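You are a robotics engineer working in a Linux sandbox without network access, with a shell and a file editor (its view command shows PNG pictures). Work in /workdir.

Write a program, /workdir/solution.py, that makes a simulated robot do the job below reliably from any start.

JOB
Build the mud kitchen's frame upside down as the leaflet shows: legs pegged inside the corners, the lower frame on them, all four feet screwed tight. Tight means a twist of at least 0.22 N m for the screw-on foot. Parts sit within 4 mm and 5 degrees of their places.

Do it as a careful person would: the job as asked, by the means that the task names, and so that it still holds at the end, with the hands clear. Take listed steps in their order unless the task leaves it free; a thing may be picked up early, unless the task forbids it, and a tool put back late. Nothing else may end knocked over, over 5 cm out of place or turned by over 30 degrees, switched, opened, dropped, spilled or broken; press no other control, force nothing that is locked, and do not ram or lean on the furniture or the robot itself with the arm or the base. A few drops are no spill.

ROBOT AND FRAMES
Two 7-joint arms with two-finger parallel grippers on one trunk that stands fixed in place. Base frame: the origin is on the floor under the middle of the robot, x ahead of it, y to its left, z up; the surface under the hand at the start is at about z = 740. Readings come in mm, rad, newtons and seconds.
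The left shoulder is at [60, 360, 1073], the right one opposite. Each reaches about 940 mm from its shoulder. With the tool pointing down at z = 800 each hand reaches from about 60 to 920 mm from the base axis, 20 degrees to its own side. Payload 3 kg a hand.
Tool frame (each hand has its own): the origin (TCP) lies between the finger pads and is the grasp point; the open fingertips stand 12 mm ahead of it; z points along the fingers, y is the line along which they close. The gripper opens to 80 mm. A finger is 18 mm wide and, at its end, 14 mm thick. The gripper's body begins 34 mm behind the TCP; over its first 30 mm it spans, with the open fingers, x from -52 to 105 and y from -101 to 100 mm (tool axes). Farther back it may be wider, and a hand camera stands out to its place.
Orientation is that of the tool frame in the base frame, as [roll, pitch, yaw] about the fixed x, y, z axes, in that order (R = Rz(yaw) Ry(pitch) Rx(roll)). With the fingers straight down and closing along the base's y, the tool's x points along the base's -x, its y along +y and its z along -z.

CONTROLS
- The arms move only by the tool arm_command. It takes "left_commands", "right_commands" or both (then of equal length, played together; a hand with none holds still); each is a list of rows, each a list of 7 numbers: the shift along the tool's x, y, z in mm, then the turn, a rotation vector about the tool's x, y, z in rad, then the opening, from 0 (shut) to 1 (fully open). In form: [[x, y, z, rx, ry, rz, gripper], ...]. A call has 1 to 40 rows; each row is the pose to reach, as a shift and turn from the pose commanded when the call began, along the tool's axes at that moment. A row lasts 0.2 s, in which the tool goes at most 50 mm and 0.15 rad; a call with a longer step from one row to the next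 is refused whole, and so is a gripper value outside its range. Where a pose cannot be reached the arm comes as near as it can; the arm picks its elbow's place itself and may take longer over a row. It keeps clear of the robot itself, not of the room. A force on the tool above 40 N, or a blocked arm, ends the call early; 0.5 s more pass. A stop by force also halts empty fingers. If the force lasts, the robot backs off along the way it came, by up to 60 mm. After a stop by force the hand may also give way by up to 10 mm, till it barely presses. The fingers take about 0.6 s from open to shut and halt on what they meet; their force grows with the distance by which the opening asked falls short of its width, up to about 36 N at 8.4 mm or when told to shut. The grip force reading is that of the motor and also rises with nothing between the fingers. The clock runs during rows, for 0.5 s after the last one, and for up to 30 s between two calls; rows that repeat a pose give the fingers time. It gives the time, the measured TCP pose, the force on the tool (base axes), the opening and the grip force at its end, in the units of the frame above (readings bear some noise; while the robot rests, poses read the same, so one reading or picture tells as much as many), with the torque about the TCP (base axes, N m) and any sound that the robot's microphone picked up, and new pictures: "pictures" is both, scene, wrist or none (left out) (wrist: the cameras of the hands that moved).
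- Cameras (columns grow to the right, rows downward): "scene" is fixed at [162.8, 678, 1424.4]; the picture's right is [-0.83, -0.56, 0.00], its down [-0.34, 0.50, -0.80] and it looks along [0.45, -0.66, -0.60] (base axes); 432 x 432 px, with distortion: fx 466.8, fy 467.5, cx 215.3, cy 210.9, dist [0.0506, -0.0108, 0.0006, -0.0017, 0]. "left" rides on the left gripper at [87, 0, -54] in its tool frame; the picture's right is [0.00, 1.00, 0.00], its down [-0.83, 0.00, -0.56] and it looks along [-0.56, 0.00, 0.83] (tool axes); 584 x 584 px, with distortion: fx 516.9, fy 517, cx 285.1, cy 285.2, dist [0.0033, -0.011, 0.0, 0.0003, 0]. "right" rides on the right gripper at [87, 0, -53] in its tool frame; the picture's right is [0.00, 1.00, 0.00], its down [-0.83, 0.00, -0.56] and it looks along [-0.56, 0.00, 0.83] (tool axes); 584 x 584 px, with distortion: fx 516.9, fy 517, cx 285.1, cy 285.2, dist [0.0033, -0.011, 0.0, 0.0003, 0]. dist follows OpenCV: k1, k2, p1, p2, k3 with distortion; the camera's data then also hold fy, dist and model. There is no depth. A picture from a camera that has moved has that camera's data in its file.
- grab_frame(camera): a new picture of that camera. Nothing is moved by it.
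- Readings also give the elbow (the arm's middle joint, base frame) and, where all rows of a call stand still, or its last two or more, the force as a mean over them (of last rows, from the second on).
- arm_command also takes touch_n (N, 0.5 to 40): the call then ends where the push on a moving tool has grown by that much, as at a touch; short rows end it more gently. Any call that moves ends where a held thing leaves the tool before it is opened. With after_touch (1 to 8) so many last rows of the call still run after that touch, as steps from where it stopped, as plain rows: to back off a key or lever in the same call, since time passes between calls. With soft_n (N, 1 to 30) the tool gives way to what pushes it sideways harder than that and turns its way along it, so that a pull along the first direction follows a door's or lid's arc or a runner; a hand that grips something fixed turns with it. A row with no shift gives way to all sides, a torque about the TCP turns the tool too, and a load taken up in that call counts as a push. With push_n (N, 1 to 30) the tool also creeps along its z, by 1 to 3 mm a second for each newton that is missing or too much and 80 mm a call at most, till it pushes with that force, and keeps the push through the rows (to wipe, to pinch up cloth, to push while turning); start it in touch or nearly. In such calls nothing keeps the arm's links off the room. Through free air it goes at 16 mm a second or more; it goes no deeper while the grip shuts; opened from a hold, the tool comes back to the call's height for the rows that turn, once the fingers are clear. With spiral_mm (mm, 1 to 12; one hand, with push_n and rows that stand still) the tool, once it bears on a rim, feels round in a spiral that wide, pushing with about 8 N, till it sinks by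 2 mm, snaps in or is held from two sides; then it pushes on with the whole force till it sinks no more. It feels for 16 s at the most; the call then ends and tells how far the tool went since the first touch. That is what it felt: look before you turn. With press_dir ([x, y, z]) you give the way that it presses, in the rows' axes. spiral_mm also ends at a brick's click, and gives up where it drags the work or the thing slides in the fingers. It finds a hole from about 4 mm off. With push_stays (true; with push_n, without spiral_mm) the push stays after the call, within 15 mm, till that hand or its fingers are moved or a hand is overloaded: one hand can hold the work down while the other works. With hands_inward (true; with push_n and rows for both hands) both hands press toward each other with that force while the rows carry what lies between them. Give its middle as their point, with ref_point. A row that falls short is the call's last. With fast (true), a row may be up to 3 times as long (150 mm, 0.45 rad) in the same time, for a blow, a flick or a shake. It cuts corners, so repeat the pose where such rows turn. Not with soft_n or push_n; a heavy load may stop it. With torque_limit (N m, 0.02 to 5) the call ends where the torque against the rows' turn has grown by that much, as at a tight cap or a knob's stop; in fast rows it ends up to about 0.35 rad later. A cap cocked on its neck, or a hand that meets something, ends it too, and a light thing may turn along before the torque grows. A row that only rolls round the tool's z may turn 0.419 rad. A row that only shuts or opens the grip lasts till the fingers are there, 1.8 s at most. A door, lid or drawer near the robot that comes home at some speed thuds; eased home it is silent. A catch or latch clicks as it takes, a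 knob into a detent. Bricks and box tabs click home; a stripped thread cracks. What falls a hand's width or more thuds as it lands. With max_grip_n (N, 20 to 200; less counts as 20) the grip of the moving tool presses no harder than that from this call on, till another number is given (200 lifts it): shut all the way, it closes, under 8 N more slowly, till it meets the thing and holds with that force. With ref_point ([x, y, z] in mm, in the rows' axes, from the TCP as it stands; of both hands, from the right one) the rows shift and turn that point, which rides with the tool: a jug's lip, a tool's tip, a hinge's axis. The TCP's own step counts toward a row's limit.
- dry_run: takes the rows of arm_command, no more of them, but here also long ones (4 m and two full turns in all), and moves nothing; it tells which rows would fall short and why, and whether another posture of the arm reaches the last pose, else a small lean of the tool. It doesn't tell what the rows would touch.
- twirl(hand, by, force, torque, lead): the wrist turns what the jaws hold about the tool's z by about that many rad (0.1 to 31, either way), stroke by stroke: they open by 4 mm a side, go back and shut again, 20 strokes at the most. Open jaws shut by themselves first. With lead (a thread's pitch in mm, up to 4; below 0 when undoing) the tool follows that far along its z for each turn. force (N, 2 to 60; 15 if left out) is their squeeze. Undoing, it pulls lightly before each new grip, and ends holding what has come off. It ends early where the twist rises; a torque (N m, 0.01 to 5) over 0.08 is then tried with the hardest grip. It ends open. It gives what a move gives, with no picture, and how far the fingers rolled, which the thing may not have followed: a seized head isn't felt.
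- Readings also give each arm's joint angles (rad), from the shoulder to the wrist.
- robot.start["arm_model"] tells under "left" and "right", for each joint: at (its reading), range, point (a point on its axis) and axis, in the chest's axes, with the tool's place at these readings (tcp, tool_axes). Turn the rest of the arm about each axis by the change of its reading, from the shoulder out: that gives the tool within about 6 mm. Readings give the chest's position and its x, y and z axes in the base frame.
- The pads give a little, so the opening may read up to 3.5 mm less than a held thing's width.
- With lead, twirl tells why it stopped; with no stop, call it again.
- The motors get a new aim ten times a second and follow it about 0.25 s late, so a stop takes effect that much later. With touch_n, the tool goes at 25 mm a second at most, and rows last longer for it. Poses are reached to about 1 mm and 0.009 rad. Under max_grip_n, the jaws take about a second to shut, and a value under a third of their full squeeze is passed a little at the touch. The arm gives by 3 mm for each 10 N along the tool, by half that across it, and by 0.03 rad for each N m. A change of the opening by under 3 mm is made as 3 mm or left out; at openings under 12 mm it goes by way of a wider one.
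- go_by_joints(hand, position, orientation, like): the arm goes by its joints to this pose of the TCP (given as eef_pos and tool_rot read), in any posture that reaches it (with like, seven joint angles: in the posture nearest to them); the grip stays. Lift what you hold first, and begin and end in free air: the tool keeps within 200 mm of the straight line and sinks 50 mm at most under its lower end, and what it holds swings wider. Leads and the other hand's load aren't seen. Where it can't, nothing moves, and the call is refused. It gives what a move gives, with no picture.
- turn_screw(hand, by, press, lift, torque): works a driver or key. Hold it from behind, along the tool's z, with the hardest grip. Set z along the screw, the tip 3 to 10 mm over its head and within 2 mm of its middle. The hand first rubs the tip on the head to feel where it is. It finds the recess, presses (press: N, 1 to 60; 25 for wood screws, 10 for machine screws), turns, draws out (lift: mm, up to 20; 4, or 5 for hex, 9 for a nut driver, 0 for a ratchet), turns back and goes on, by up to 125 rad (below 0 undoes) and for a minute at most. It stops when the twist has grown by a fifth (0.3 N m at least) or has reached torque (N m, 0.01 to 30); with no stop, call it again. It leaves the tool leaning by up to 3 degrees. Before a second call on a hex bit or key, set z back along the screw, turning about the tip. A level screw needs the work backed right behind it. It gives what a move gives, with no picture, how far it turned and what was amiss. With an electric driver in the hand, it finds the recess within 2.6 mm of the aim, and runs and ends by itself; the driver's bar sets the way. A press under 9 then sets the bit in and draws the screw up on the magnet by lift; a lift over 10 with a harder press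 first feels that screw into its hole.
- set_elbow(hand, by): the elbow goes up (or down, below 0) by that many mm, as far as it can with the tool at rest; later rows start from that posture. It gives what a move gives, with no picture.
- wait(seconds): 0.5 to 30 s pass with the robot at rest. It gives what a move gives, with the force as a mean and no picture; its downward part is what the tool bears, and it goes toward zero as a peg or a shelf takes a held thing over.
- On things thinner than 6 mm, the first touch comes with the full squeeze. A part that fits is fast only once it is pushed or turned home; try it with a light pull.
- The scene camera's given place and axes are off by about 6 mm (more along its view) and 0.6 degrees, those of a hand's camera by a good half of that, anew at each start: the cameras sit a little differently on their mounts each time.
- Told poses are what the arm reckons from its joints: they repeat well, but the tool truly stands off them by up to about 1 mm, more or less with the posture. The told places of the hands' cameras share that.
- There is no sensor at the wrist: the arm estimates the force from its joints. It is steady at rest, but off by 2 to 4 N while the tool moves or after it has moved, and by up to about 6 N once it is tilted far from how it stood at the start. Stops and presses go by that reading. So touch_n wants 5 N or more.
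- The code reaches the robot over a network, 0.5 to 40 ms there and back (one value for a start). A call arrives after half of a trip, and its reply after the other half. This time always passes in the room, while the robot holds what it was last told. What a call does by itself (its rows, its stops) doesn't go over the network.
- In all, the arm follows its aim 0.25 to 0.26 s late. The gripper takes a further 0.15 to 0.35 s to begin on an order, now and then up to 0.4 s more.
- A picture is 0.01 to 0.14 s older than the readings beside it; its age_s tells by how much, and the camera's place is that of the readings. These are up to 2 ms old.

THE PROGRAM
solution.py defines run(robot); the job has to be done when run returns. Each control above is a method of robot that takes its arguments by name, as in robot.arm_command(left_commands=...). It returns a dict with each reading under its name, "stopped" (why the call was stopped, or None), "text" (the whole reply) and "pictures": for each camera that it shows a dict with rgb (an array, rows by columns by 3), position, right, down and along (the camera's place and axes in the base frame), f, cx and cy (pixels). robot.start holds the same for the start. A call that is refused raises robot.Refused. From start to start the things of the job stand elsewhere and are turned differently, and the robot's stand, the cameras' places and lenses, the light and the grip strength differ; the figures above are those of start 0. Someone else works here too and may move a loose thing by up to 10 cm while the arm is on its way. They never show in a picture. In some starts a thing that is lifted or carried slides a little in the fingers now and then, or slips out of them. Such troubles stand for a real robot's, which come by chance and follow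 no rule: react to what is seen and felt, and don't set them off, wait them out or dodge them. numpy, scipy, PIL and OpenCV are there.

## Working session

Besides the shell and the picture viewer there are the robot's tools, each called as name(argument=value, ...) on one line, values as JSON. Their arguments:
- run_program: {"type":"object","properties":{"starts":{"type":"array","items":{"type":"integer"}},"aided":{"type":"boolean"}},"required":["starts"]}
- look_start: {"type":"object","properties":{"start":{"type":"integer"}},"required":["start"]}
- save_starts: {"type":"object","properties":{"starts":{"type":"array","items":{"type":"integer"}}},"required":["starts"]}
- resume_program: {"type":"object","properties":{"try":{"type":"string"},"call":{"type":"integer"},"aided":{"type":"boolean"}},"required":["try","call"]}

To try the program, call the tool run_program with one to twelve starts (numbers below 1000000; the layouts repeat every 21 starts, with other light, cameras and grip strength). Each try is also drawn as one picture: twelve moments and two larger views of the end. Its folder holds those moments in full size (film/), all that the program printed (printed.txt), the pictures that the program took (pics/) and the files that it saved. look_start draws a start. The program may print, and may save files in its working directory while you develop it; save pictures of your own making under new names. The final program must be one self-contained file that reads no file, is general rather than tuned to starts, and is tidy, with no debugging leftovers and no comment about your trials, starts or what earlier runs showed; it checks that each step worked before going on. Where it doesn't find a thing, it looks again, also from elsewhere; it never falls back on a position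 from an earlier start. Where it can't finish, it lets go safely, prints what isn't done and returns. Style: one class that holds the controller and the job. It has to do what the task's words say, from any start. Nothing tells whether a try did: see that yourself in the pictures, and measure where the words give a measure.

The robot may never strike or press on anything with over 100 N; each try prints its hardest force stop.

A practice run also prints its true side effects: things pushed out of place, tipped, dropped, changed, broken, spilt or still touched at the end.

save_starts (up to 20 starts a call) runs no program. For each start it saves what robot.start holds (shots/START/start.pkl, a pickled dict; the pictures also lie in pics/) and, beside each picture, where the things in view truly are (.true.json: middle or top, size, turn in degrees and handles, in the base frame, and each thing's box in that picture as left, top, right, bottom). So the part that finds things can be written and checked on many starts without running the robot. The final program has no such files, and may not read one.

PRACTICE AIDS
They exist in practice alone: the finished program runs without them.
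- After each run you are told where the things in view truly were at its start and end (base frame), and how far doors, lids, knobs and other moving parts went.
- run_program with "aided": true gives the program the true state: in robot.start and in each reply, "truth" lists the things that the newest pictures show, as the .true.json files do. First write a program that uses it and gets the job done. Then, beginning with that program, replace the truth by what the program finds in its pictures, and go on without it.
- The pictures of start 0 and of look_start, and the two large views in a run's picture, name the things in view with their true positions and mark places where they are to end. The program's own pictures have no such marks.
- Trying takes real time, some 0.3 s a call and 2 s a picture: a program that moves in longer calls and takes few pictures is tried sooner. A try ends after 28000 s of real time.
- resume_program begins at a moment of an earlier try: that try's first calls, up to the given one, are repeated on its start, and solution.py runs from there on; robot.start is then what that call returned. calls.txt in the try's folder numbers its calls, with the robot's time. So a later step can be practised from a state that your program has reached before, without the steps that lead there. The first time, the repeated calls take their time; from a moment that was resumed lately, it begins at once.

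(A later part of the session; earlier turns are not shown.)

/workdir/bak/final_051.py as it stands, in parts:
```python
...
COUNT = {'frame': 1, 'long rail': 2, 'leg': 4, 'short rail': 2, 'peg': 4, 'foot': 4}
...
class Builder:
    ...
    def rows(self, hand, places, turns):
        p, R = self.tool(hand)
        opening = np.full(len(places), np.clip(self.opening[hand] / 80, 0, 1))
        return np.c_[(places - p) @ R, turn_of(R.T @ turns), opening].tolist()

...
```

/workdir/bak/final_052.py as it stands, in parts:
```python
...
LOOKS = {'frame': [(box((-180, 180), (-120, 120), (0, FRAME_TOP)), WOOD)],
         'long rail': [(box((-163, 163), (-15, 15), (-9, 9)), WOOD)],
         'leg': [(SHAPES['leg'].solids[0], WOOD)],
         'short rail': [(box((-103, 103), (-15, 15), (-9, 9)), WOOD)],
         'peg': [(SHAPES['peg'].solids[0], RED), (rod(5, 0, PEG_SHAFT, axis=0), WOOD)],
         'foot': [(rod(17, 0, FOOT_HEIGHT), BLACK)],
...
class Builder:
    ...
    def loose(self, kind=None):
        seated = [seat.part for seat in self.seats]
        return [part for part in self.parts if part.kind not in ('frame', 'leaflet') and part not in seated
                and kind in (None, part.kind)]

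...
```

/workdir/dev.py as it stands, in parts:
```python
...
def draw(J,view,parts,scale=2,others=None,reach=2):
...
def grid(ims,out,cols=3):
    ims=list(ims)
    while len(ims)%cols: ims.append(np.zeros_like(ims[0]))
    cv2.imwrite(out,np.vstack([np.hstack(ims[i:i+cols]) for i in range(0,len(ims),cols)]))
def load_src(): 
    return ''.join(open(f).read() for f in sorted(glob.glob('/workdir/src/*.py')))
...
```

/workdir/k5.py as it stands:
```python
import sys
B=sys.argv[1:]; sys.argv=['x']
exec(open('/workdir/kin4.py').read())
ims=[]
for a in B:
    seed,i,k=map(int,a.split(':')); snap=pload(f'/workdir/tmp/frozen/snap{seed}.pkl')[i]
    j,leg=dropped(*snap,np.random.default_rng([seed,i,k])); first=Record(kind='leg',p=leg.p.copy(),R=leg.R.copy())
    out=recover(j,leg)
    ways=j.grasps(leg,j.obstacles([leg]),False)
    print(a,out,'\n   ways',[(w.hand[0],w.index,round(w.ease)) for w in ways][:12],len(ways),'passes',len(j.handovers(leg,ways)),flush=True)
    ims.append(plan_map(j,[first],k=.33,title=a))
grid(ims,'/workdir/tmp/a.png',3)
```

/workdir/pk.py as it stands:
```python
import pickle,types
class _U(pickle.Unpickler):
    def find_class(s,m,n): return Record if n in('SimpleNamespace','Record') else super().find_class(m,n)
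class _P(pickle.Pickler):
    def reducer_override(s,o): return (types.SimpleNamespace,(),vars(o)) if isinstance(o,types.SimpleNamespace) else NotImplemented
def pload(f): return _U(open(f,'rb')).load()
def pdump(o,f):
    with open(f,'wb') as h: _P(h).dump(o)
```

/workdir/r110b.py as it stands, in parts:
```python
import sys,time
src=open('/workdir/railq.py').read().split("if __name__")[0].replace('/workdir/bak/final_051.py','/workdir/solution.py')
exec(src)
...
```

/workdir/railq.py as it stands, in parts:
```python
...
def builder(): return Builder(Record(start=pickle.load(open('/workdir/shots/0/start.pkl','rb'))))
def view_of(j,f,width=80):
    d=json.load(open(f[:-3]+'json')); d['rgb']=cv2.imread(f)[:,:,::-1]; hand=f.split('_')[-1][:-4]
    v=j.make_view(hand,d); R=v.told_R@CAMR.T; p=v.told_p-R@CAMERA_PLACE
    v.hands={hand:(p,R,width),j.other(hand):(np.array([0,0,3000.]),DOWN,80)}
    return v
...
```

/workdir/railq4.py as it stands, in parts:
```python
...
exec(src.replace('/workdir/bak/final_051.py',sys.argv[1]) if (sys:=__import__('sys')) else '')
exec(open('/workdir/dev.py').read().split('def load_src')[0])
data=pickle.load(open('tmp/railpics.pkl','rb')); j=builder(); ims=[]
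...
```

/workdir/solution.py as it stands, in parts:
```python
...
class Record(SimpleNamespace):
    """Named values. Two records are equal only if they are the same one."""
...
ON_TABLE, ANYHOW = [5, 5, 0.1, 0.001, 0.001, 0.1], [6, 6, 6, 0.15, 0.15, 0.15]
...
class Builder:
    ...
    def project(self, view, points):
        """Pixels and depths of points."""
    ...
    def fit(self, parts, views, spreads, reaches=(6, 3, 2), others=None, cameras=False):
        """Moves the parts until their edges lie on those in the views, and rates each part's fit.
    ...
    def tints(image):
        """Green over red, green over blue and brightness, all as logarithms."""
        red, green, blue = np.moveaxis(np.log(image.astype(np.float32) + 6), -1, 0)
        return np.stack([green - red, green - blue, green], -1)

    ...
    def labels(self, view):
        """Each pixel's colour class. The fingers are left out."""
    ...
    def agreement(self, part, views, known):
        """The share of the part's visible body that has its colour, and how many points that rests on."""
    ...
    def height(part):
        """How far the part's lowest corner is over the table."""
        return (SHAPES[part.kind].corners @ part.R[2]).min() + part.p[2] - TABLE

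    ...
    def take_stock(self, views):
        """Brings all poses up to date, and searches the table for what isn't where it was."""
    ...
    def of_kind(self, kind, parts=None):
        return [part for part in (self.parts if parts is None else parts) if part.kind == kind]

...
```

View /workdir/tmp/a.png

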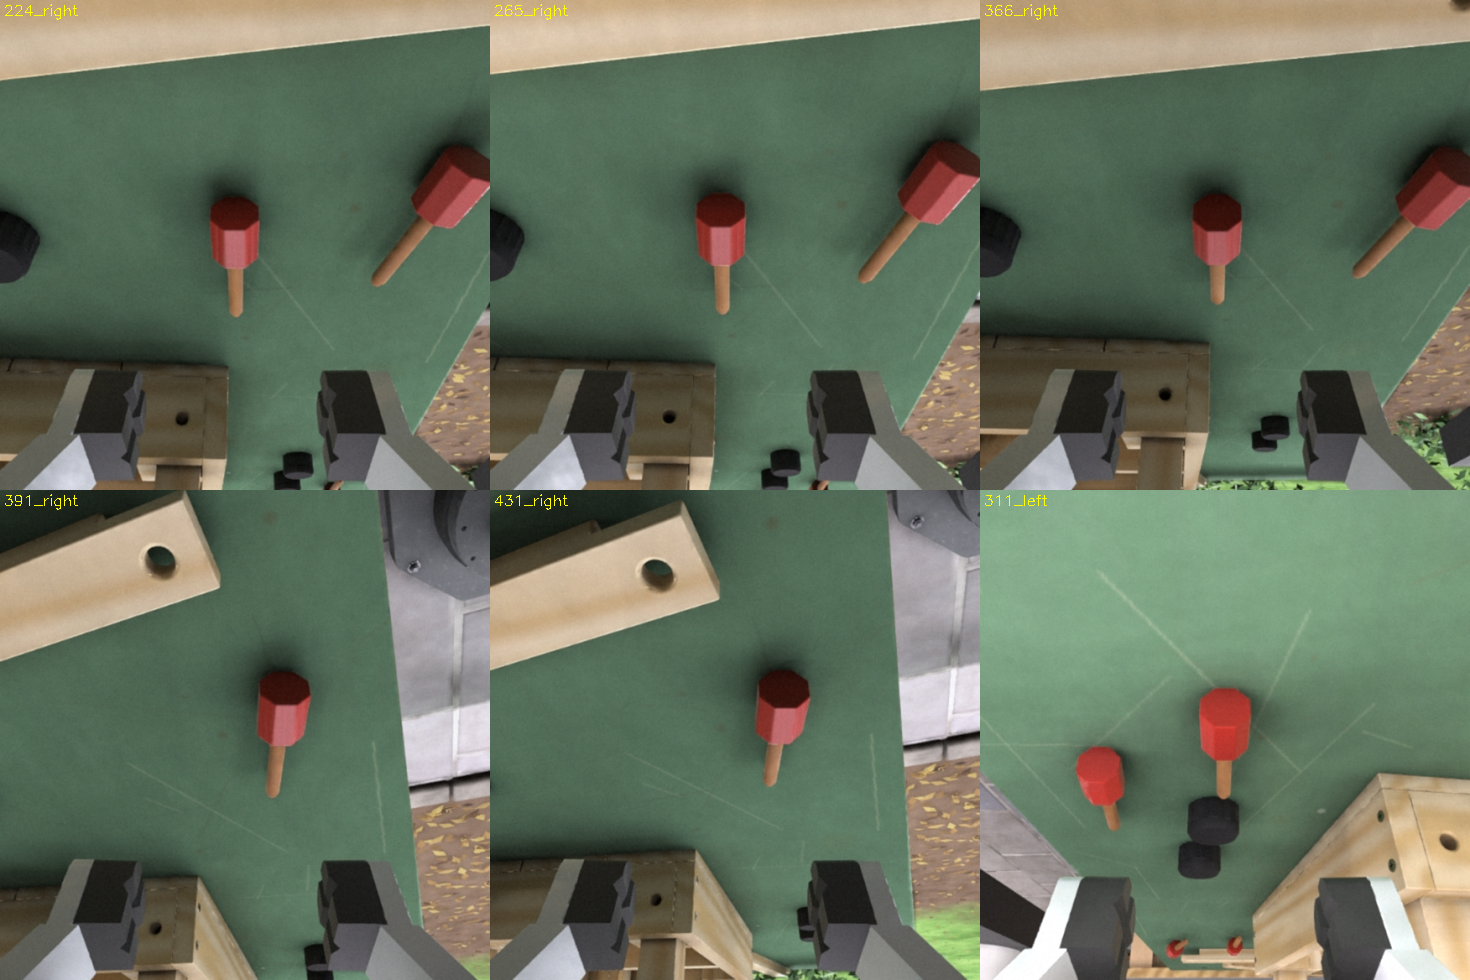

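```bash
cd /workdir && sed -n 1,58p src/20_vision.py; sed -n 1,196p src/30_find.py; cat railq.py | head -40
```

```text
    # ---------------------------------------------------------------- pictures and edge fitting

    def make_view(self, hand, picture):
        rgb = np.ascontiguousarray(picture['rgb'][:, :, :3])
        axes = np.array([picture['right'], picture['down'], picture['along']], float).T
        left, _, right = np.linalg.svd(axes)
        lens = np.array([picture['f'], picture.get('fy', picture['f']), picture['cx'], picture['cy']], float)
        return Record(hand=hand, rgb=rgb, image=cv2.GaussianBlur(rgb, (0, 0), 0.6),
                      told_p=np.array(picture['position'], float), told_R=left @ right, lens=lens,
                      dist=np.array(picture.get('dist', np.zeros(5)), float), offset=np.zeros(6),
                      hands={h: (*self.tool(h), self.width(h)) for h in HANDS}, labels=None)

    def camera(self, view):
        """The camera's pose, corrected by what is known of its mount."""
        fix = self.mount[view.hand] + view.offset
        return view.told_p + view.told_R @ fix[:3], view.told_R @ turn(fix[3:])

    def project(self, view, points):
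        """Pixels and depths of points."""
        p, R = self.camera(view)
        local = (points - p) @ R
        depth = local[..., 2]
        xy = np.clip(local[..., :2] / np.maximum(depth, 1.0)[..., None], -2, 2)
        x, y = xy[..., 0], xy[..., 1]
        k1, k2, p1, p2, _ = view.dist
        r2 = np.minimum(x * x + y * y, 1.0)
        gain = 1 + k1 * r2 + k2 * r2 * r2
        bent = np.stack([x * gain + 2 * p1 * x * y + p2 * (r2 + 2 * x * x),
                         y * gain + p1 * (r2 + 2 * y * y) + 2 * p2 * x * y], -1)
        return bent * view.lens[:2] + view.lens[2:], depth

    def in_picture(self, view, pixels, depth, border=3):
        rows, columns = view.rgb.shape[:2]
        return (depth > 25) & np.all((pixels > border) & (pixels < np.array([columns, rows]) - 1 - border), -1)

    @staticmethod
    def behind(solids, p, R, points, eye, margin):
        """Which points the solids at this pose, grown by margin, hide from the eye."""
        points, eye = (points - p) @ R, (eye - p) @ R
        hidden = np.zeros(len(points), bool)
        for solid in solids:
            start = points @ solid.normals.T - solid.offsets - margin
            rate = eye @ solid.normals.T - solid.offsets - margin - start
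            cross = -start / np.where(np.abs(rate) < 1e-9, 1e-9, rate)
            enter = np.where(rate <= -1e-9, cross, 0).max(1).clip(0)
            hidden |= enter < np.where(rate > -1e-9, cross, 1).min(1).clip(max=1)
        return hidden

    def hidden(self, view, points, part=None, others=None):
        """Which points are hidden by the hands, by other parts or by their own part."""
        eye = self.camera(view)[0]
        hidden = np.zeros(len(points), bool)
        if not len(points):
            return hidden
        for hand, (p, R, width) in view.hands.items():
            solids = hand_solids(round(width - 3))
            hidden |= self.behind(solids[:4] if hand == view.hand else solids, p, R, points, eye, 2.0)
        for other in self.parts if others is None else others:

    # ---------------------------------------------------------------- finding things by colour

    @staticmethod
    def tints(image):
        """Green over red, green over blue and brightness, all as logarithms."""
        red, green, blue = np.moveaxis(np.log(image.astype(np.float32) + 6), -1, 0)
        return np.stack([green - red, green - blue, green], -1)

    def learn_table_colour(self, views):
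        for hand in HANDS:
            tints = np.vstack([self.tints(v.image[::6, ::6]).reshape(-1, 3) for v in views if v.hand == hand])
            self.table_tint[hand] = np.median(tints[(tints[:, 0] > 0.08) & (tints[:, 1] > 0.02)], 0)

    def labels(self, view):
        """Each pixel's colour class. The fingers are left out."""
        if view.labels is None:
            over_red, over_blue, light = np.moveaxis(self.tints(view.image) - self.table_tint[view.hand], -1, 0)
            warm = (over_blue - over_red > 0.16) | (view.image[..., 0] > 251)
            view.labels = np.select([(over_red > -0.13) & (over_blue > -0.12), over_red < -0.8, warm, light < -0.45],
                                    [GREEN, RED, WOOD, BLACK], PALE).astype(np.uint8)
            p, R, width = view.hands[view.hand]
            view.labels[self.outline(view, hand_solids(width)[:4], p, R, 14)] = UNKNOWN
        return view.labels

    def outline(self, view, solids, p, R, grow):
        """The pixels that the solids cover, grown by some."""
        mask = np.zeros(view.image.shape[:2], np.uint8)
        for solid in solids:
            pixels, depth = self.project(view, solid.corners @ R.T + p)
            if depth.min() > 10:
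                hull = cv2.convexHull(pixels.round().astype(np.int32))
                cv2.fillConvexPoly(mask, hull, 1)
                cv2.polylines(mask, [hull], True, 1, 2 * grow + 1)
        return mask > 0

    def unexplained(self, view, parts, shadows=True):
        """The colour classes without what these parts account for, the frame's dark shadows too if asked."""
        labels = self.labels(view).copy()
        for part in parts:
            for solid, colour in LOOKS[part.kind]:
                covered = self.outline(view, [solid], part.p, part.R, 2)
                shaded = (labels == BLACK) & (shadows and part.kind == 'frame')
                labels[covered & ((labels == colour) | shaded)] = UNKNOWN
        return labels

    def labels_at(self, view, labels, points):
        pixels, depth = self.project(view, points)
        shown = self.in_picture(view, pixels, depth, 0)
        column, row = np.moveaxis((pixels * shown[..., None]).round().astype(int), -1, 0)
        return labels[row, column] * shown

    def evidence(self, views, labels, points, colour):
        """How surely something of this colour fills each point: no view may see the table through it."""
        seen = np.array([self.labels_at(view, own, points) for view, own in zip(views, labels)])
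        votes = (seen > GREEN if colour is None else seen == colour).sum(0)
        if colour != GREEN:
            votes -= 2 * (seen == GREEN).sum(0)
        return (votes.clip(0) / ((seen != UNKNOWN).sum(0) + 0.3)).astype(np.float32)

    @staticmethod
    def grid(xs, ys, z, cell=CELL):
        x, y = np.meshgrid(np.arange(xs[0], xs[1] + 0.1, cell), np.arange(ys[0], ys[1] + 0.1, cell))
        return np.stack([x, y, np.full(x.shape, z)], -1)

    def candidates(self, kind, rest, views, known, count, ground=TABLE):
        """The likeliest poses of a part that rests at the height of the ground, turned by rest; best first."""
        corners = SHAPES[kind].corners @ rest.T
        origin = Z * (ground - corners[:, 2].min())
        half = int(np.linalg.norm(corners[:, :2], axis=1).max() / CELL) + 6
        area = np.array(self.table_area) + np.array([-half, half]) * CELL
        labels = [self.unexplained(view, known, ground == TABLE) for view in views]
        layers = []
        for level in np.arange(ground + 10, origin[2] + corners[:, 2].max() - 5, 45):
            local = (self.grid(*[(-half * CELL, half * CELL)] * 2, level) - origin) @ rest
            for solid, colour in LOOKS[kind]:
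                depth = depth_in([solid], local)
                inside, ring = depth > 1.5, (depth < -4) & (depth > -14)
                if inside.any():
                    layers.append((self.evidence(views, labels, self.grid(*area, level), colour),
                                   (inside / inside.sum() - ring / ring.sum()).astype(np.float32)))
        yaws = np.linspace(0, 2 * np.pi, max(24, 2 * half), endpoint=False)
        best, best_yaw = np.zeros((2,) + layers[0][0].shape)
        for yaw in yaws:
            spin = cv2.getRotationMatrix2D((half, half), -yaw / DEG, 1)
            score = np.mean([cv2.filter2D(filled, -1, cv2.warpAffine(kernel, spin, kernel.shape))
                             for filled, kernel in layers], 0)
            best_yaw[score > best] = yaw
            best = np.maximum(best, score)
        places = self.grid(*area, origin[2])
        best[depth_in([self.table_top], places) < -25] = 0
        peaks = np.argwhere((best == ndimage.maximum_filter(best, 9)) & (best > 0.2))
        peaks = sorted(map(tuple, peaks), key=lambda at: -best[at])[:count]
        return [Record(kind=kind, p=places[at], R=turn(Z * best_yaw[at]) @ rest, score=best[at]) for at in peaks]

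    def agreement(self, part, views, known):
        """The share of the part's visible body that has its colour, and how many points that rests on."""
        (solid, colour), marks = LOOKS[part.kind][0], []
        middle = solid.corners.mean(0)
        points = (middle + (solid.corners - middle) * np.linspace(0, 0.7, 6)[:, None, None]).reshape(-1, 3)
        points = points @ part.R.T + part.p
        for view in views:
            seen = self.labels_at(view, self.labels(view), points)
            shown = (seen != UNKNOWN) & ~self.hidden(view, points, others=[k for k in known if k is not part])
            marks.append((seen[shown] == colour) | (seen[shown] == PALE) & (colour == WOOD))
        marks = np.concatenate(marks)
        return marks.sum() / max(len(marks), 1), len(marks)

    def resting(self, kind, views, known):
        """Parts of this kind that the views show resting on the table, besides the known ones."""
        count = COUNT[kind] - len(self.of_kind(kind)) + 4
        tried = [part for rest in RESTS[kind] for part in self.candidates(kind, rest, views, known, count)]
        tried += [self.end_for_end(part) for part in tried if abs(part.R[2, 2]) < 0.5 and kind != 'foot']
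        return [part for part in tried if self.clearance(part, known) > -12 and self.confirm(part, views, known)]

    def perched(self, views):
        """Missing pegs and feet that the views show on top of other parts."""
        tried = [part for kind in self.missing() if kind in ('peg', 'foot') for rest in RESTS[kind] for level in PERCHES
                 for part in self.candidates(kind, rest, views, self.parts, 3, TABLE + level)]
        return [part for part in tried if self.clearance(part, self.parts) < 12
                and self.confirm(part, views, self.parts, ANYHOW) and part.quality > 0.6]

    @staticmethod
    def end_for_end(part):
        """The part turned half round about the vertical through its body's middle."""
        middle = part.p + part.R @ LOOKS[part.kind][0][0].corners.mean(0)
        half_turn = turn(Z * np.pi)
        return Record(kind=part.kind, p=middle + half_turn @ (part.p - middle), R=half_turn @ part.R)

    def strange_lines(self, view):
        """The ends of the picture's straight edges along wood that no known part accounts for."""
        ends = cv2.createLineSegmentDetector().detect(cv2.cvtColor(view.rgb, cv2.COLOR_RGB2GRAY))[0].reshape(-1, 2, 2)
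        strange = cv2.dilate((self.labels(view) == WOOD).astype(np.uint8), np.ones((7, 7)))
        for part in self.parts:
            if part.kind == 'leaflet':
                strange[self.outline(view, SHAPES[part.kind].solids, part.p, part.R, 0)] = 0
            points, tangents = self.visible_edges(view, part)
            dashes = self.project(view, part.p + (points[:, None] + tangents[:, None] * [[-4], [4]]) @ part.R.T)[0]
            cv2.polylines(strange, dashes.round().astype(np.int32), False, 0, 4)
        return ends[cv2.remap(strange, points_on(ends).astype(np.float32), None, cv2.INTER_NEAREST).mean(1) > 0.6]

    def on_lines(self, views, charts, points, tangents):
        """The share of the views in which each point lies on a charted line of its own direction."""
        hits, shown = 0, 4
        for view, chart in zip(views, charts):
            ahead = self.project(view, points + tangents)[0] - self.project(view, points)[0]
            seen = self.labels_at(view, chart, points)
            hits += (seen > 1) & (np.abs(wrap(seen - np.arctan2(ahead[..., 1], ahead[..., 0]), np.pi)) < 0.08)
            shown += seen > 0
        return hits / shown

    def strange_edges(self, views):
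        """The clearest straight edges in space that no known part accounts for, and each view's chart of such lines."""
        charts, fans, edges, distinct = [], [], [], []
        for view in views:
            ends, (eye, R) = self.strange_lines(view), self.camera(view)
            charts.append(np.ones(view.rgb.shape[:2], np.float32))
            for a, b in ends:
                cv2.line(charts[-1], a.round().astype(int), b.round().astype(int), float(heading(b - a) + 2 * np.pi), 2)
            ends = (ends[np.linalg.norm(ends[:, 1] - ends[:, 0], axis=1) > 40] - view.lens[2:]) / view.lens[:2]
            fans.append((eye, unit(np.concatenate([ends, np.ones_like(ends[..., :1])], -1) @ R.T)))
        for (eye, rays), (other_eye, bounds) in itertools.permutations(fans, 2):
            planes = np.cross(bounds[:, 0], bounds[:, 1])
            ends = eye + rays * (planes @ (other_eye - eye) / (rays @ planes.T)).transpose(2, 0, 1)[..., None]
            sight = ends.mean(2) - other_eye
            ends = ends[(np.cross(bounds[:, None, 0], sight) * np.cross(sight, bounds[:, None, 1])).sum(-1) > 0]
            edges.append(ends[np.all((ends[..., 2] > TABLE + 7) & (ends[..., 2] < TABLE + 230), 1)])
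        edges = np.concatenate(edges)
        middles, lengths = edges.mean(1), np.linalg.norm(edges[:, 1] - edges[:, 0], axis=1)
        within = np.max([depth_in(SHAPES[part.kind].solids, (middles - part.p) @ part.R) for part in self.parts], 0)
        kept = (lengths > 50) & (lengths < 340) & (within < -5) & (depth_in([self.table_top], middles) > 0)
        edges, lengths = edges[kept], lengths[kept]
        support = self.on_lines(views, charts, points_on(edges), unit(edges[:, 1:] - edges[:, :1])).sum(1)
        for edge in edges[np.argsort(-support * np.sqrt(lengths))[:400]]:
            if all(np.linalg.norm(np.cross(edge - a, unit(b - a)), axis=1).max() > 8 for a, b in distinct):
                distinct.append(edge)
        return distinct[:12], charts

    def leaning(self, kinds, views):
        """Legs and rails of these kinds that the views show in any pose, also on top of other things."""
        edges, charts = self.strange_edges(views) if kinds else ([], [])
        found = []
        for kind in kinds:
            body, (points, tangents) = LOOKS[kind][0][0].corners, SHAPES[kind].samples[::2, :2].transpose(1, 0, 2)
            tried = []
            for edge, way, rest, side, end in itertools.product(edges, (1, -1), LYING[kind], (1, -1), (1, 0, -1)):
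                run = way * (edge[1] - edge[0])
                across = unit(np.cross(Z, run))
                axes, half = np.c_[unit(run), across, np.cross(unit(run), across)], np.ptp(body @ rest.T, axis=0) / 2
                middle = edge.mean(0) - axes @ (end * (half[0] - np.linalg.norm(run) / 2), side * half[1], half[2])
                tried.append(Record(kind=kind, p=middle - axes @ rest @ body.mean(0), R=axes @ rest))
            if tried:
                support = self.on_lines(views, charts, np.array([points @ part.R.T + part.p for part in tried]),
                                        np.array([tangents @ part.R.T for part in tried])).sum(1)
                found += [tried[i] for i in np.argsort(-support)[:16]]
        return [part for part in found if self.confirm(part, views, self.parts, ANYHOW) and part.quality > 0.6]
# railq.py : per try, the camera mounts and the pictures with a held rail
import sys,glob,json,pickle,cv2,numpy as np,os
os.environ['OMP_NUM_THREADS']='1'
from multiprocessing import Pool
exec(open('/workdir/bak/final_051.py').read())
CAMR=np.array([[0,1,0],[-0.827,0,-0.562],[-0.562,0,0.827]]).T
def builder(): return Builder(Record(start=pickle.load(open('/workdir/shots/0/start.pkl','rb'))))
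def view_of(j,f,width=80):
    d=json.load(open(f[:-3]+'json')); d['rgb']=cv2.imread(f)[:,:,::-1]; hand=f.split('_')[-1][:-4]
    v=j.make_view(hand,d); R=v.told_R@CAMR.T; p=v.told_p-R@CAMERA_PLACE
    v.hands={hand:(p,R,width),j.other(hand):(np.array([0,0,3000.]),DOWN,80)}
    return v
def nominal(v,kind):
    p,R,_=v.hands[v.hand]; t=GRASPS[kind]; PR=R@t.R[0].T
    return Record(kind=kind,p=p-PR@t.p[0],R=PR)
def one(d):
    j=builder(); fs=sorted((f for f in glob.glob(d+'/pics/*.png') if '/000_' not in f),key=lambda f:int(f.split('/')[-1].split('_')[0]))
    j.first_sight([view_of(j,f) for f in fs[:16]]); out=[]
    for f in fs[16:]:
        v=view_of(j,f,29.6); r=nominal(v,'short rail'); p,R,_=v.hands[v.hand]
        lab=j.labels(v); inside=j.outline(v,SHAPES['short rail'].solids,r.p,r.R,0)
        w=np.isin(lab,(WOOD,PALE))
        if w[inside&(lab!=UNKNOWN)].mean()>0.9:
            j.parts=[]; j.fit([r],[v],[np.kron(np.eye(2),R)@np.diag(np.square(IN_HAND['short rail']))@np.kron(np.eye(2),R).T],(8,5,3,2),[])
            m=j.match_edges(v,r,2,[]); good=(np.abs(j.edge_errors(m)[1])<1.2*m.zoom)&(m.weight*m.zoom>.1); L=np.abs(m.tangents[:,0])>.99
            if good[L].mean()>0.55: out.append(f)
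    return d,(j.mount,j.table_tint,out)
if __name__=='__main__':
    with Pool(2) as p: r=dict(p.map(one,sorted(glob.glob('runs/048_start*')+glob.glob('runs/051_start*')),1))
    pickle.dump(r,open('tmp/railpics.pkl','wb'))
    print({d[5:]:len(x[2]) for d,x in r.items()})
```

```bash
cd /workdir && cat > tmp/x5.py <<'EOF'
import sys
src=open('/workdir/railq.py').read().split("if __name__")[0].replace('/workdir/bak/final_051.py','/workdir/solution.py')
exec(src)
exec(open('/workdir/dev.py').read())
def pics(d): return sorted((f for f in glob.glob(d+'/pics/*.png') if '/000_' not in f),key=lambda f:int(f.split('/')[-1].split('_')[0]))
def num(f): return int(f.split('/')[-1].split('_')[0])
d='runs/052_start109'; fs=pics(d); j=builder()
j.take_stock([view_of(j,f) for f in fs[:19] if json.load(open(f[:-3]+'json'))['position'][2]>1245])
ims=[]
for n in (224,265,366,391,431,311):
    f=[f for f in fs if num(f)==n][0]; v=view_of(j,f,42)
    pegs=j.of_kind('peg'); peg=min(pegs,key=lambda p:np.linalg.norm(j.project(v,p.p[None])[0][0]-(292,320)))
    t=Record(kind='peg',p=peg.p,R=peg.R); j.fit([t],[v],[ON_TABLE],(8,5,3,2),[])
    print(n,peg.p,t.p,'q',round(t.quality,2),t.support,'h',round(j.height(t),1),'agree',j.agreement(t,[v],[]))
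    pal=np.array([(128,128,128),(0,160,0),(0,200,255),(0,0,255),(0,0,0),(255,255,255)],np.uint8)
    ims+= [draw(j,v,[t],2,[])[400:850,400:850],cv2.resize(pal[j.labels(v)],None,fx=2,fy=2,interpolation=0)[400:850,400:850]]
    c=j.project(v,(t.p+t.R@(-13,0,0))[None])[0][0].astype(int); print('   ',(j.tints(v.image)-j.table_tint[v.hand])[c[1]-20:c[1]+30:10,c[0],0], v.image[c[1]+10,c[0]], j.table_tint[v.hand])
grid(ims,'tmp/a.png',4)
EOF
OMP_NUM_THREADS=1 python3 tmp/x5.py
```

```text
224 [ 507.75 -260.54  750.72] [ 508.07 -259.38  750.75] q 0.98 153 h 0.1 agree (np.float64(0.4375), 96)
    [-1.37 -1.34 -0.78 -0.77 -0.77] [187 109 113] [0.26 0.2  4.68]
265 [ 507.75 -260.54  750.72] [ 507.81 -259.62  750.74] q 1.0 156 h 0.1 agree (np.float64(0.4479166666666667), 96)
    [-1.33 -1.39 -0.78 -0.77 -0.78] [187 109 112] [0.26 0.2  4.68]
366 [ 507.75 -260.54  750.72] [ 507.58 -259.59  750.74] q 0.98 141 h 0.1 agree (np.float64(1.0), 96)
    [-1.29 -1.28 -0.98 -0.85 -0.84] [172  92  94] [0.26 0.2  4.68]
391 [ 417.04 -279.78  750.76] [ 416.9  -279.26  750.77] q 0.99 173 h 0.1 agree (np.float64(0.4270833333333333), 96)
    [-1.23 -1.19 -0.78 -0.78 -0.78] [186 108 112] [0.26 0.2  4.68]
431 [ 417.04 -279.78  750.76] [ 416.91 -279.59  750.77] q 0.99 162 h 0.1 agree (np.float64(0.9895833333333334), 96)
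    [-1.14 -1.21 -0.81 -0.81 -0.8 ] [192 108 111] [0.26 0.2  4.68]
311 [504.14 288.64 750.76] [505.05 288.11 750.77] q 0.95 130 h 0.1 agree (np.float64(1.0), 96)
    [-1.3  -1.32 -1.32 -1.41 -1.41] [197  57  47] [0.24 0.22 4.92]
```

View /workdir/tmp/a.png

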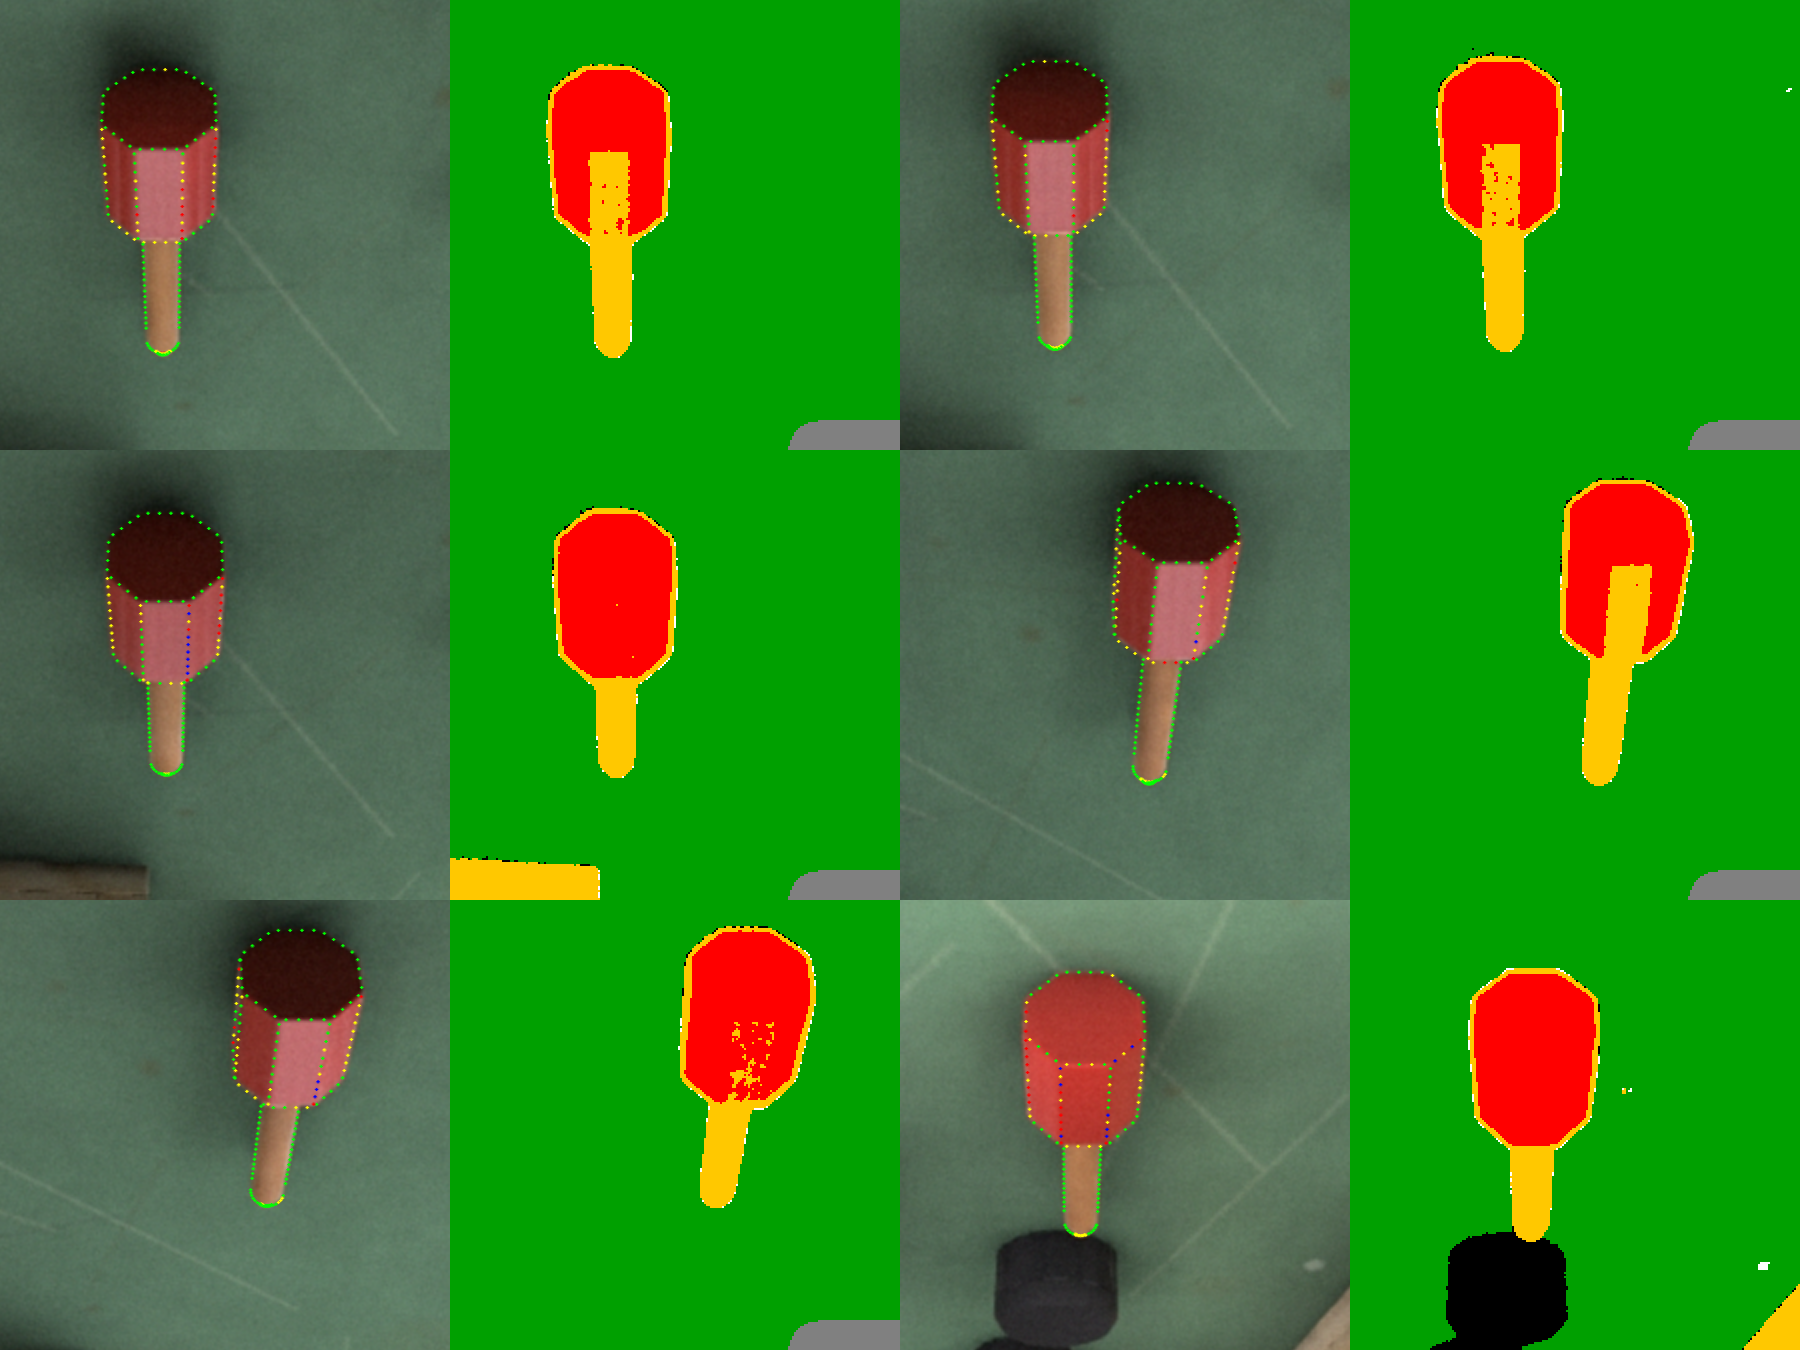

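```bash
cd /workdir && cat > tmp/x6.py <<'EOF'
# colour agreement of resting parts in close views, old and new labels
import sys
src=open('/workdir/railq.py').read().split("if __name__")[0].replace('/workdir/bak/final_051.py','/workdir/bak/final_052.py')
exec(src)
def pics(d): return sorted((f for f in glob.glob(d+'/pics/*.png') if '/000_' not in f),key=lambda f:int(f.split('/')[-1].split('_')[0]))
def one(d):
    fs=pics(d); j=builder(); high=lambda f: json.load(open(f[:-3]+'json'))['position'][2]>1245
    try: j.take_stock([view_of(j,f) for f in fs[:16] if high(f)])
    except Exception as e: return d,None
    out=[]
    for f in fs[16:]:
        z=json.load(open(f[:-3]+'json'))['position'][2]
        if not 860<z<1080: continue
        v=view_of(j,f,46)
        for part in j.loose():
            mid=part.p+part.R@LOOKS[part.kind][0][0].corners.mean(0); px,dep=j.project(v,mid[None])
            if np.abs(px[0]-292).max()<130 and 60<dep[0]<330:
                t=Record(kind=part.kind,p=part.p,R=part.R); j.fit([t],[v],[ON_TABLE],(8,5,3,2),[])
                if t.quality>.7 and t.support>40 and np.linalg.norm(t.p-part.p)<4: out.append((f,vars(t),j.agreement(t,[v],[])))
    return d,(j.mount,j.table_tint,out)
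if __name__=='__main__':
    with Pool(2) as p: r=dict(p.map(one,sorted(glob.glob('runs/048_start*')+glob.glob('runs/05[12]_start*')),1))
    pickle.dump(r,open('tmp/agree.pkl','wb'))
EOF
while pgrep -f kin4.py >/dev/null; do sleep 10; [ $SECONDS -gt 540 ] && break; done; wc -l tmp/d2; grep '!!!' tmp/d2 | cut -c1-260; grep -h "isn't where\|isn't in its" runs/048_*/printed.txt runs/05*/printed.txt | sort | uniq -c
```

```text
95 tmp/d2
      1 setback: a short rail isn't where it was
      1 setback: the long rail isn't where it was
      3 setback: the peg isn't where it was
```

```bash
cd /workdir; ps aux | grep kin4 | head; tail -n 8 tmp/d2 | cut -c1-200; grep -o 'cpu[0-9]*' tmp/d2 | sort -k1.4n | tail -5
```

```text
agent    17033  0.0  0.0   3528  2388 ?        S    04:15   0:00 xargs -P2 -n1 python3 /workdir/kin4.py
agent    17140  0.0  0.0   4320  2604 ?        S    04:17   0:00 grep kin4
1004:3:2 mid(565,513) far527 open2 Lleg/45(56,43>57,45) cpu1
1004:3:3 mid(456,476) far412 open2 Lleg pass(54,47>42,36) cpu1
1004:4:0 mid(694,353) far634 open1 Llon(65,46>60,45) Lleg/45(69,27>69,36) cpu1
1004:4:1 mid(486,435) far432 open1 Lleg/45(54,37>54,39) cpu0
1004:4:2 mid(706,334) far647 open1 Lleg/45(68,25>84,27) cpu0
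1004:4:3 mid(639,277) far585 open1 dragLleg(56,32>50,35) Lleg pass(50,35>42,33) cpu1
1005:0:0 mid(763,-17) far782 open4 dragRleg(79,6>86,-0) Rleg/15(86,-0>84,-39) Rleg pass(84,-39>63,-24) cpu4
1005:0:1 mid(833,-1) far852 open4 dragRleg(86,8>87,4) Rleg/15(87,4>66,-51) Rleg pass(66,-51>63,-24) cpu2
cpu4
cpu4
cpu4
cpu5
cpu9
```

```bash
cd /workdir && t0=$(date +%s); while pgrep -f kin4.py >/dev/null; do sleep 10; [ $(( $(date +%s) - t0 )) -gt 550 ] && break; done; wc -l tmp/d2; grep '!!!' tmp/d2 | cut -c1-260
```

```text
432 tmp/d2
1005:1:2 mid(920,161) far882 open3 Rleg Rleg !!! no leg can be taken fit_next cpu14
1003:1:3 mid(1005,181) far962 open423,22,22,22,22,22,22,22,22,22,22,22,23,22,25,22,25,26,25,26,24,22,25,26,22, Lfra(67,-10>60,-6) Rleg Lleg Rleg !!! no leg can be taken fit_next cpu72
1010:1:2 mid(773,-116) far753 open420, Rleg Lleg Lleg !!! no leg can be taken fit_next cpu14
1011:4:2 mid(454,-335) far395 open1 !!! no leg can be taken fit_next cpu2
```

```bash
cd /workdir && OMP_NUM_THREADS=1 python3 k5.py 1005:1:2 1010:1:2 1011:4:2; grep '^1020:1:0' tmp/d2 | cut -c1-300; (OMP_NUM_THREADS=1 OPENBLAS_NUM_THREADS=1 nohup python3 tmp/x6.py > tmp/x6.out 2>&1 &)
```

```text
1005:1:2 mid(920,161) far882 open3 Rleg Rleg !!! no leg can be taken fit_next cpu14 
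   ways [] 0 passes 0
1010:1:2 mid(773,-116) far753 open420, Rleg Lleg Lleg !!! no leg can be taken fit_next cpu13 
   ways [] 0 passes 0
1011:4:2 mid(454,-335) far395 open1 !!! no leg can be taken fit_next cpu2 
   ways [] 0 passes 0
1020:1:0 mid(995,197) far949 open4 dragLleg(91,20>82,29) Lleg/15 pass(82,29>63,21) cpu2
```

View /workdir/tmp/a.png

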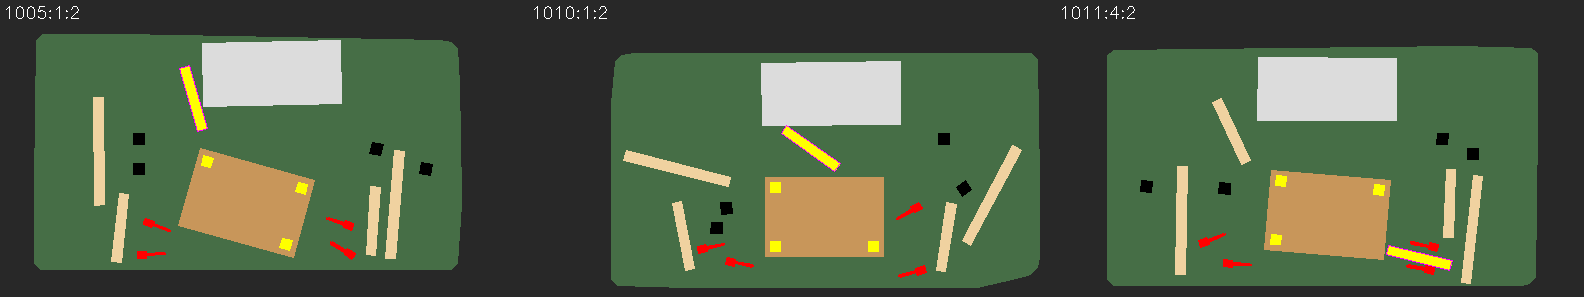

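```bash
cd /workdir && t0=$(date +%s); while pgrep -f tmp/x6.py >/dev/null; do sleep 5; [ $(( $(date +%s) - t0 )) -gt 560 ] && break; done; cat tmp/x6.out; ls -l tmp/agree.pkl
```

```text
-rw-r--r-- 1 agent agent 158041 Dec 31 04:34 tmp/agree.pkl
```

```bash
cd /workdir && python3 - <<'EOF'
def sub(f,a,b):
    s=open(f).read(); assert s.count(a)==1,(f,a,s.count(a)); open(f,'w').write(s.replace(a,b))
F='/workdir/src/30_find.py'
sub(F,'''            view.labels = np.select([(over_red > -0.13) & (over_blue > -0.12), over_red < -0.8, warm, light < -0.45],
''','''            red = (over_red < -0.8) | (over_red < -0.55) & (over_blue < -0.12)
            view.labels = np.select([(over_red > -0.13) & (over_blue > -0.12), red, warm, light < -0.45],
''')
sub(F,'''        """Each pixel's colour class. The fingers are left out."""''','''        """Each pixel's colour class; red also where glare pales it. The fingers are left out."""''')
EOF
cat > tmp/x7.py <<'EOF'
import sys
exec(open('/workdir/dev.py').read())
src=open('/workdir/railq.py').read().split("if __name__")[0].replace("open('/workdir/bak/final_051.py').read()","load_src()")
exec(src)
r=pickle.load(open('tmp/agree.pkl','rb')); rows=[]
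for d,x in r.items():
    if not x: print('none',d); continue
    j=builder(); j.mount,j.table_tint,out=x
    for f,t,(a,n) in out:
        v=view_of(j,f,46); t=Record(**t); rows.append((t.kind,a,j.agreement(t,[v],[])[0],t.quality,f))
for kind in COUNT:
    k=sorted(x for x in rows if x[0]==kind)
    if k: print(kind,len(k),'old',[round(x[1],2) for x in k[:10]],'\n   new',[(round(x[2],2),x[4][5:-4].replace('/pics','')) for x in sorted(k,key=lambda x:x[2])[:5]],'\n   min q',np.sort([x[3] for x in k])[:5])
EOF
OMP_NUM_THREADS=1 python3 tmp/x7.py
```

```text
long rail 17 old [np.float64(1.0), np.float64(1.0), np.float64(1.0), np.float64(1.0), np.float64(1.0), np.float64(1.0), np.float64(1.0), np.float64(1.0), np.float64(1.0), np.float64(1.0)] 
   new [(np.float64(1.0), '048_start88/189_left'), (np.float64(1.0), '052_start109/192_left'), (np.float64(1.0), '051_start106/055_right'), (np.float64(1.0), '051_start106/271_right'), (np.float64(1.0), '051_start106/136_left')] 
   min q [0.73 0.73 0.75 0.76 0.78]
leg 118 old [np.float64(1.0), np.float64(1.0), np.float64(1.0), np.float64(1.0), np.float64(1.0), np.float64(1.0), np.float64(1.0), np.float64(1.0), np.float64(1.0), np.float64(1.0)] 
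   new [(np.float64(1.0), '051_start100/104_right'), (np.float64(1.0), '051_start103/081_right'), (np.float64(1.0), '048_start91/138_left'), (np.float64(1.0), '051_start102/160_left'), (np.float64(1.0), '051_start103/135_right')] 
   min q [0.7  0.72 0.72 0.8  0.81]
short rail 69 old [np.float64(1.0), np.float64(1.0), np.float64(1.0), np.float64(1.0), np.float64(1.0), np.float64(1.0), np.float64(1.0), np.float64(1.0), np.float64(1.0), np.float64(1.0)] 
   new [(np.float64(1.0), '048_start92/433_left'), (np.float64(1.0), '048_start88/063_left'), (np.float64(1.0), '052_start117/405_right'), (np.float64(1.0), '052_start118/517_right'), (np.float64(1.0), '048_start90/359_right')] 
   min q [0.81 0.83 0.83 0.85 0.88]
peg 156 old [np.float64(0.43), np.float64(0.44), np.float64(0.45), np.float64(0.74), np.float64(0.77), np.float64(0.78), np.float64(0.86), np.float64(0.92), np.float64(0.94), np.float64(0.95)] 
   new [(np.float64(0.95), '048_start94/262_right'), (np.float64(0.98), '052_start115/104_right'), (np.float64(0.98), '051_start104/047_right'), (np.float64(0.98), '051_start104/047_right'), (np.float64(0.99), '048_start86/102_left')] 
   min q [0.72 0.78 0.78 0.79 0.79]
foot 163 old [np.float64(0.72), np.float64(0.91), np.float64(0.95), np.float64(0.96), np.float64(0.96), np.float64(0.97), np.float64(0.97), np.float64(0.98), np.float64(0.98), np.float64(0.98)] 
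   new [(np.float64(0.72), '051_start100/242_right'), (np.float64(0.91), '051_start101/287_right'), (np.float64(0.95), '051_start100/110_right'), (np.float64(0.96), '048_start91/083_right'), (np.float64(0.96), '048_start96/046_left')] 
   min q [0.73 0.74 0.74 0.74 0.76]
```

```bash
cd /workdir && cat > tmp/x8.py <<'EOF'
import sys
exec(open('/workdir/dev.py').read())
src=open('/workdir/railq.py').read().split("if __name__")[0].replace("open('/workdir/bak/final_051.py').read()","load_src()")
exec(src)
r=pickle.load(open('tmp/agree.pkl','rb')); res=[]
for d,x in r.items():
    j=builder(); j.mount,j.table_tint,out=x
    fs=sorted((f for f in glob.glob(d+'/pics/*.png') if '/000_' not in f),key=lambda f:int(f.split('/')[-1].split('_')[0]))
    best=(0,None,None)
    for f in fs[:16]+fs[16::5]:
        v=view_of(j,f); a,b,l=np.moveaxis(j.tints(v.image)-j.table_tint[v.hand],-1,0)
        old=a<-.8; new=(a<-.55)&(b<-.12)&~old
        far=new&(cv2.dilate(old.astype(np.uint8),np.ones((25,25)))==0)
        if far.sum()>best[0]: best=(far.sum(),f,far)
    res.append(best)
res.sort(key=lambda x:-x[0]); print([(int(x[0]),x[1][5:-4].replace('/pics','')) for x in res if x[1]][:12])
ims=[]
for n,f,m in res[:5]:
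    im=cv2.imread(f); im[m]=(255,0,255); ims.append(cv2.resize(im,(480,480)))
ims.append(cv2.resize(cv2.imread('runs/051_start100/pics/242_right.png'),(480,480)))
grid(ims,'tmp/a.png',3)
EOF
OMP_NUM_THREADS=1 python3 tmp/x8.py
```

```text
[(2417, '048_start89/210_right'), (2417, '048_start94/328_right'), (1512, '051_start104/419_right'), (1476, '051_start97/316_right'), (1138, '048_start86/276_right'), (1078, '052_start117/220_right'), (671, '052_start118/160_left'), (641, '051_start106/369_right'), (605, '048_start92/275_right'), (304, '051_start100/194_left'), (183, '048_start88/044_right'), (181, '051_start102/262_right')]
```

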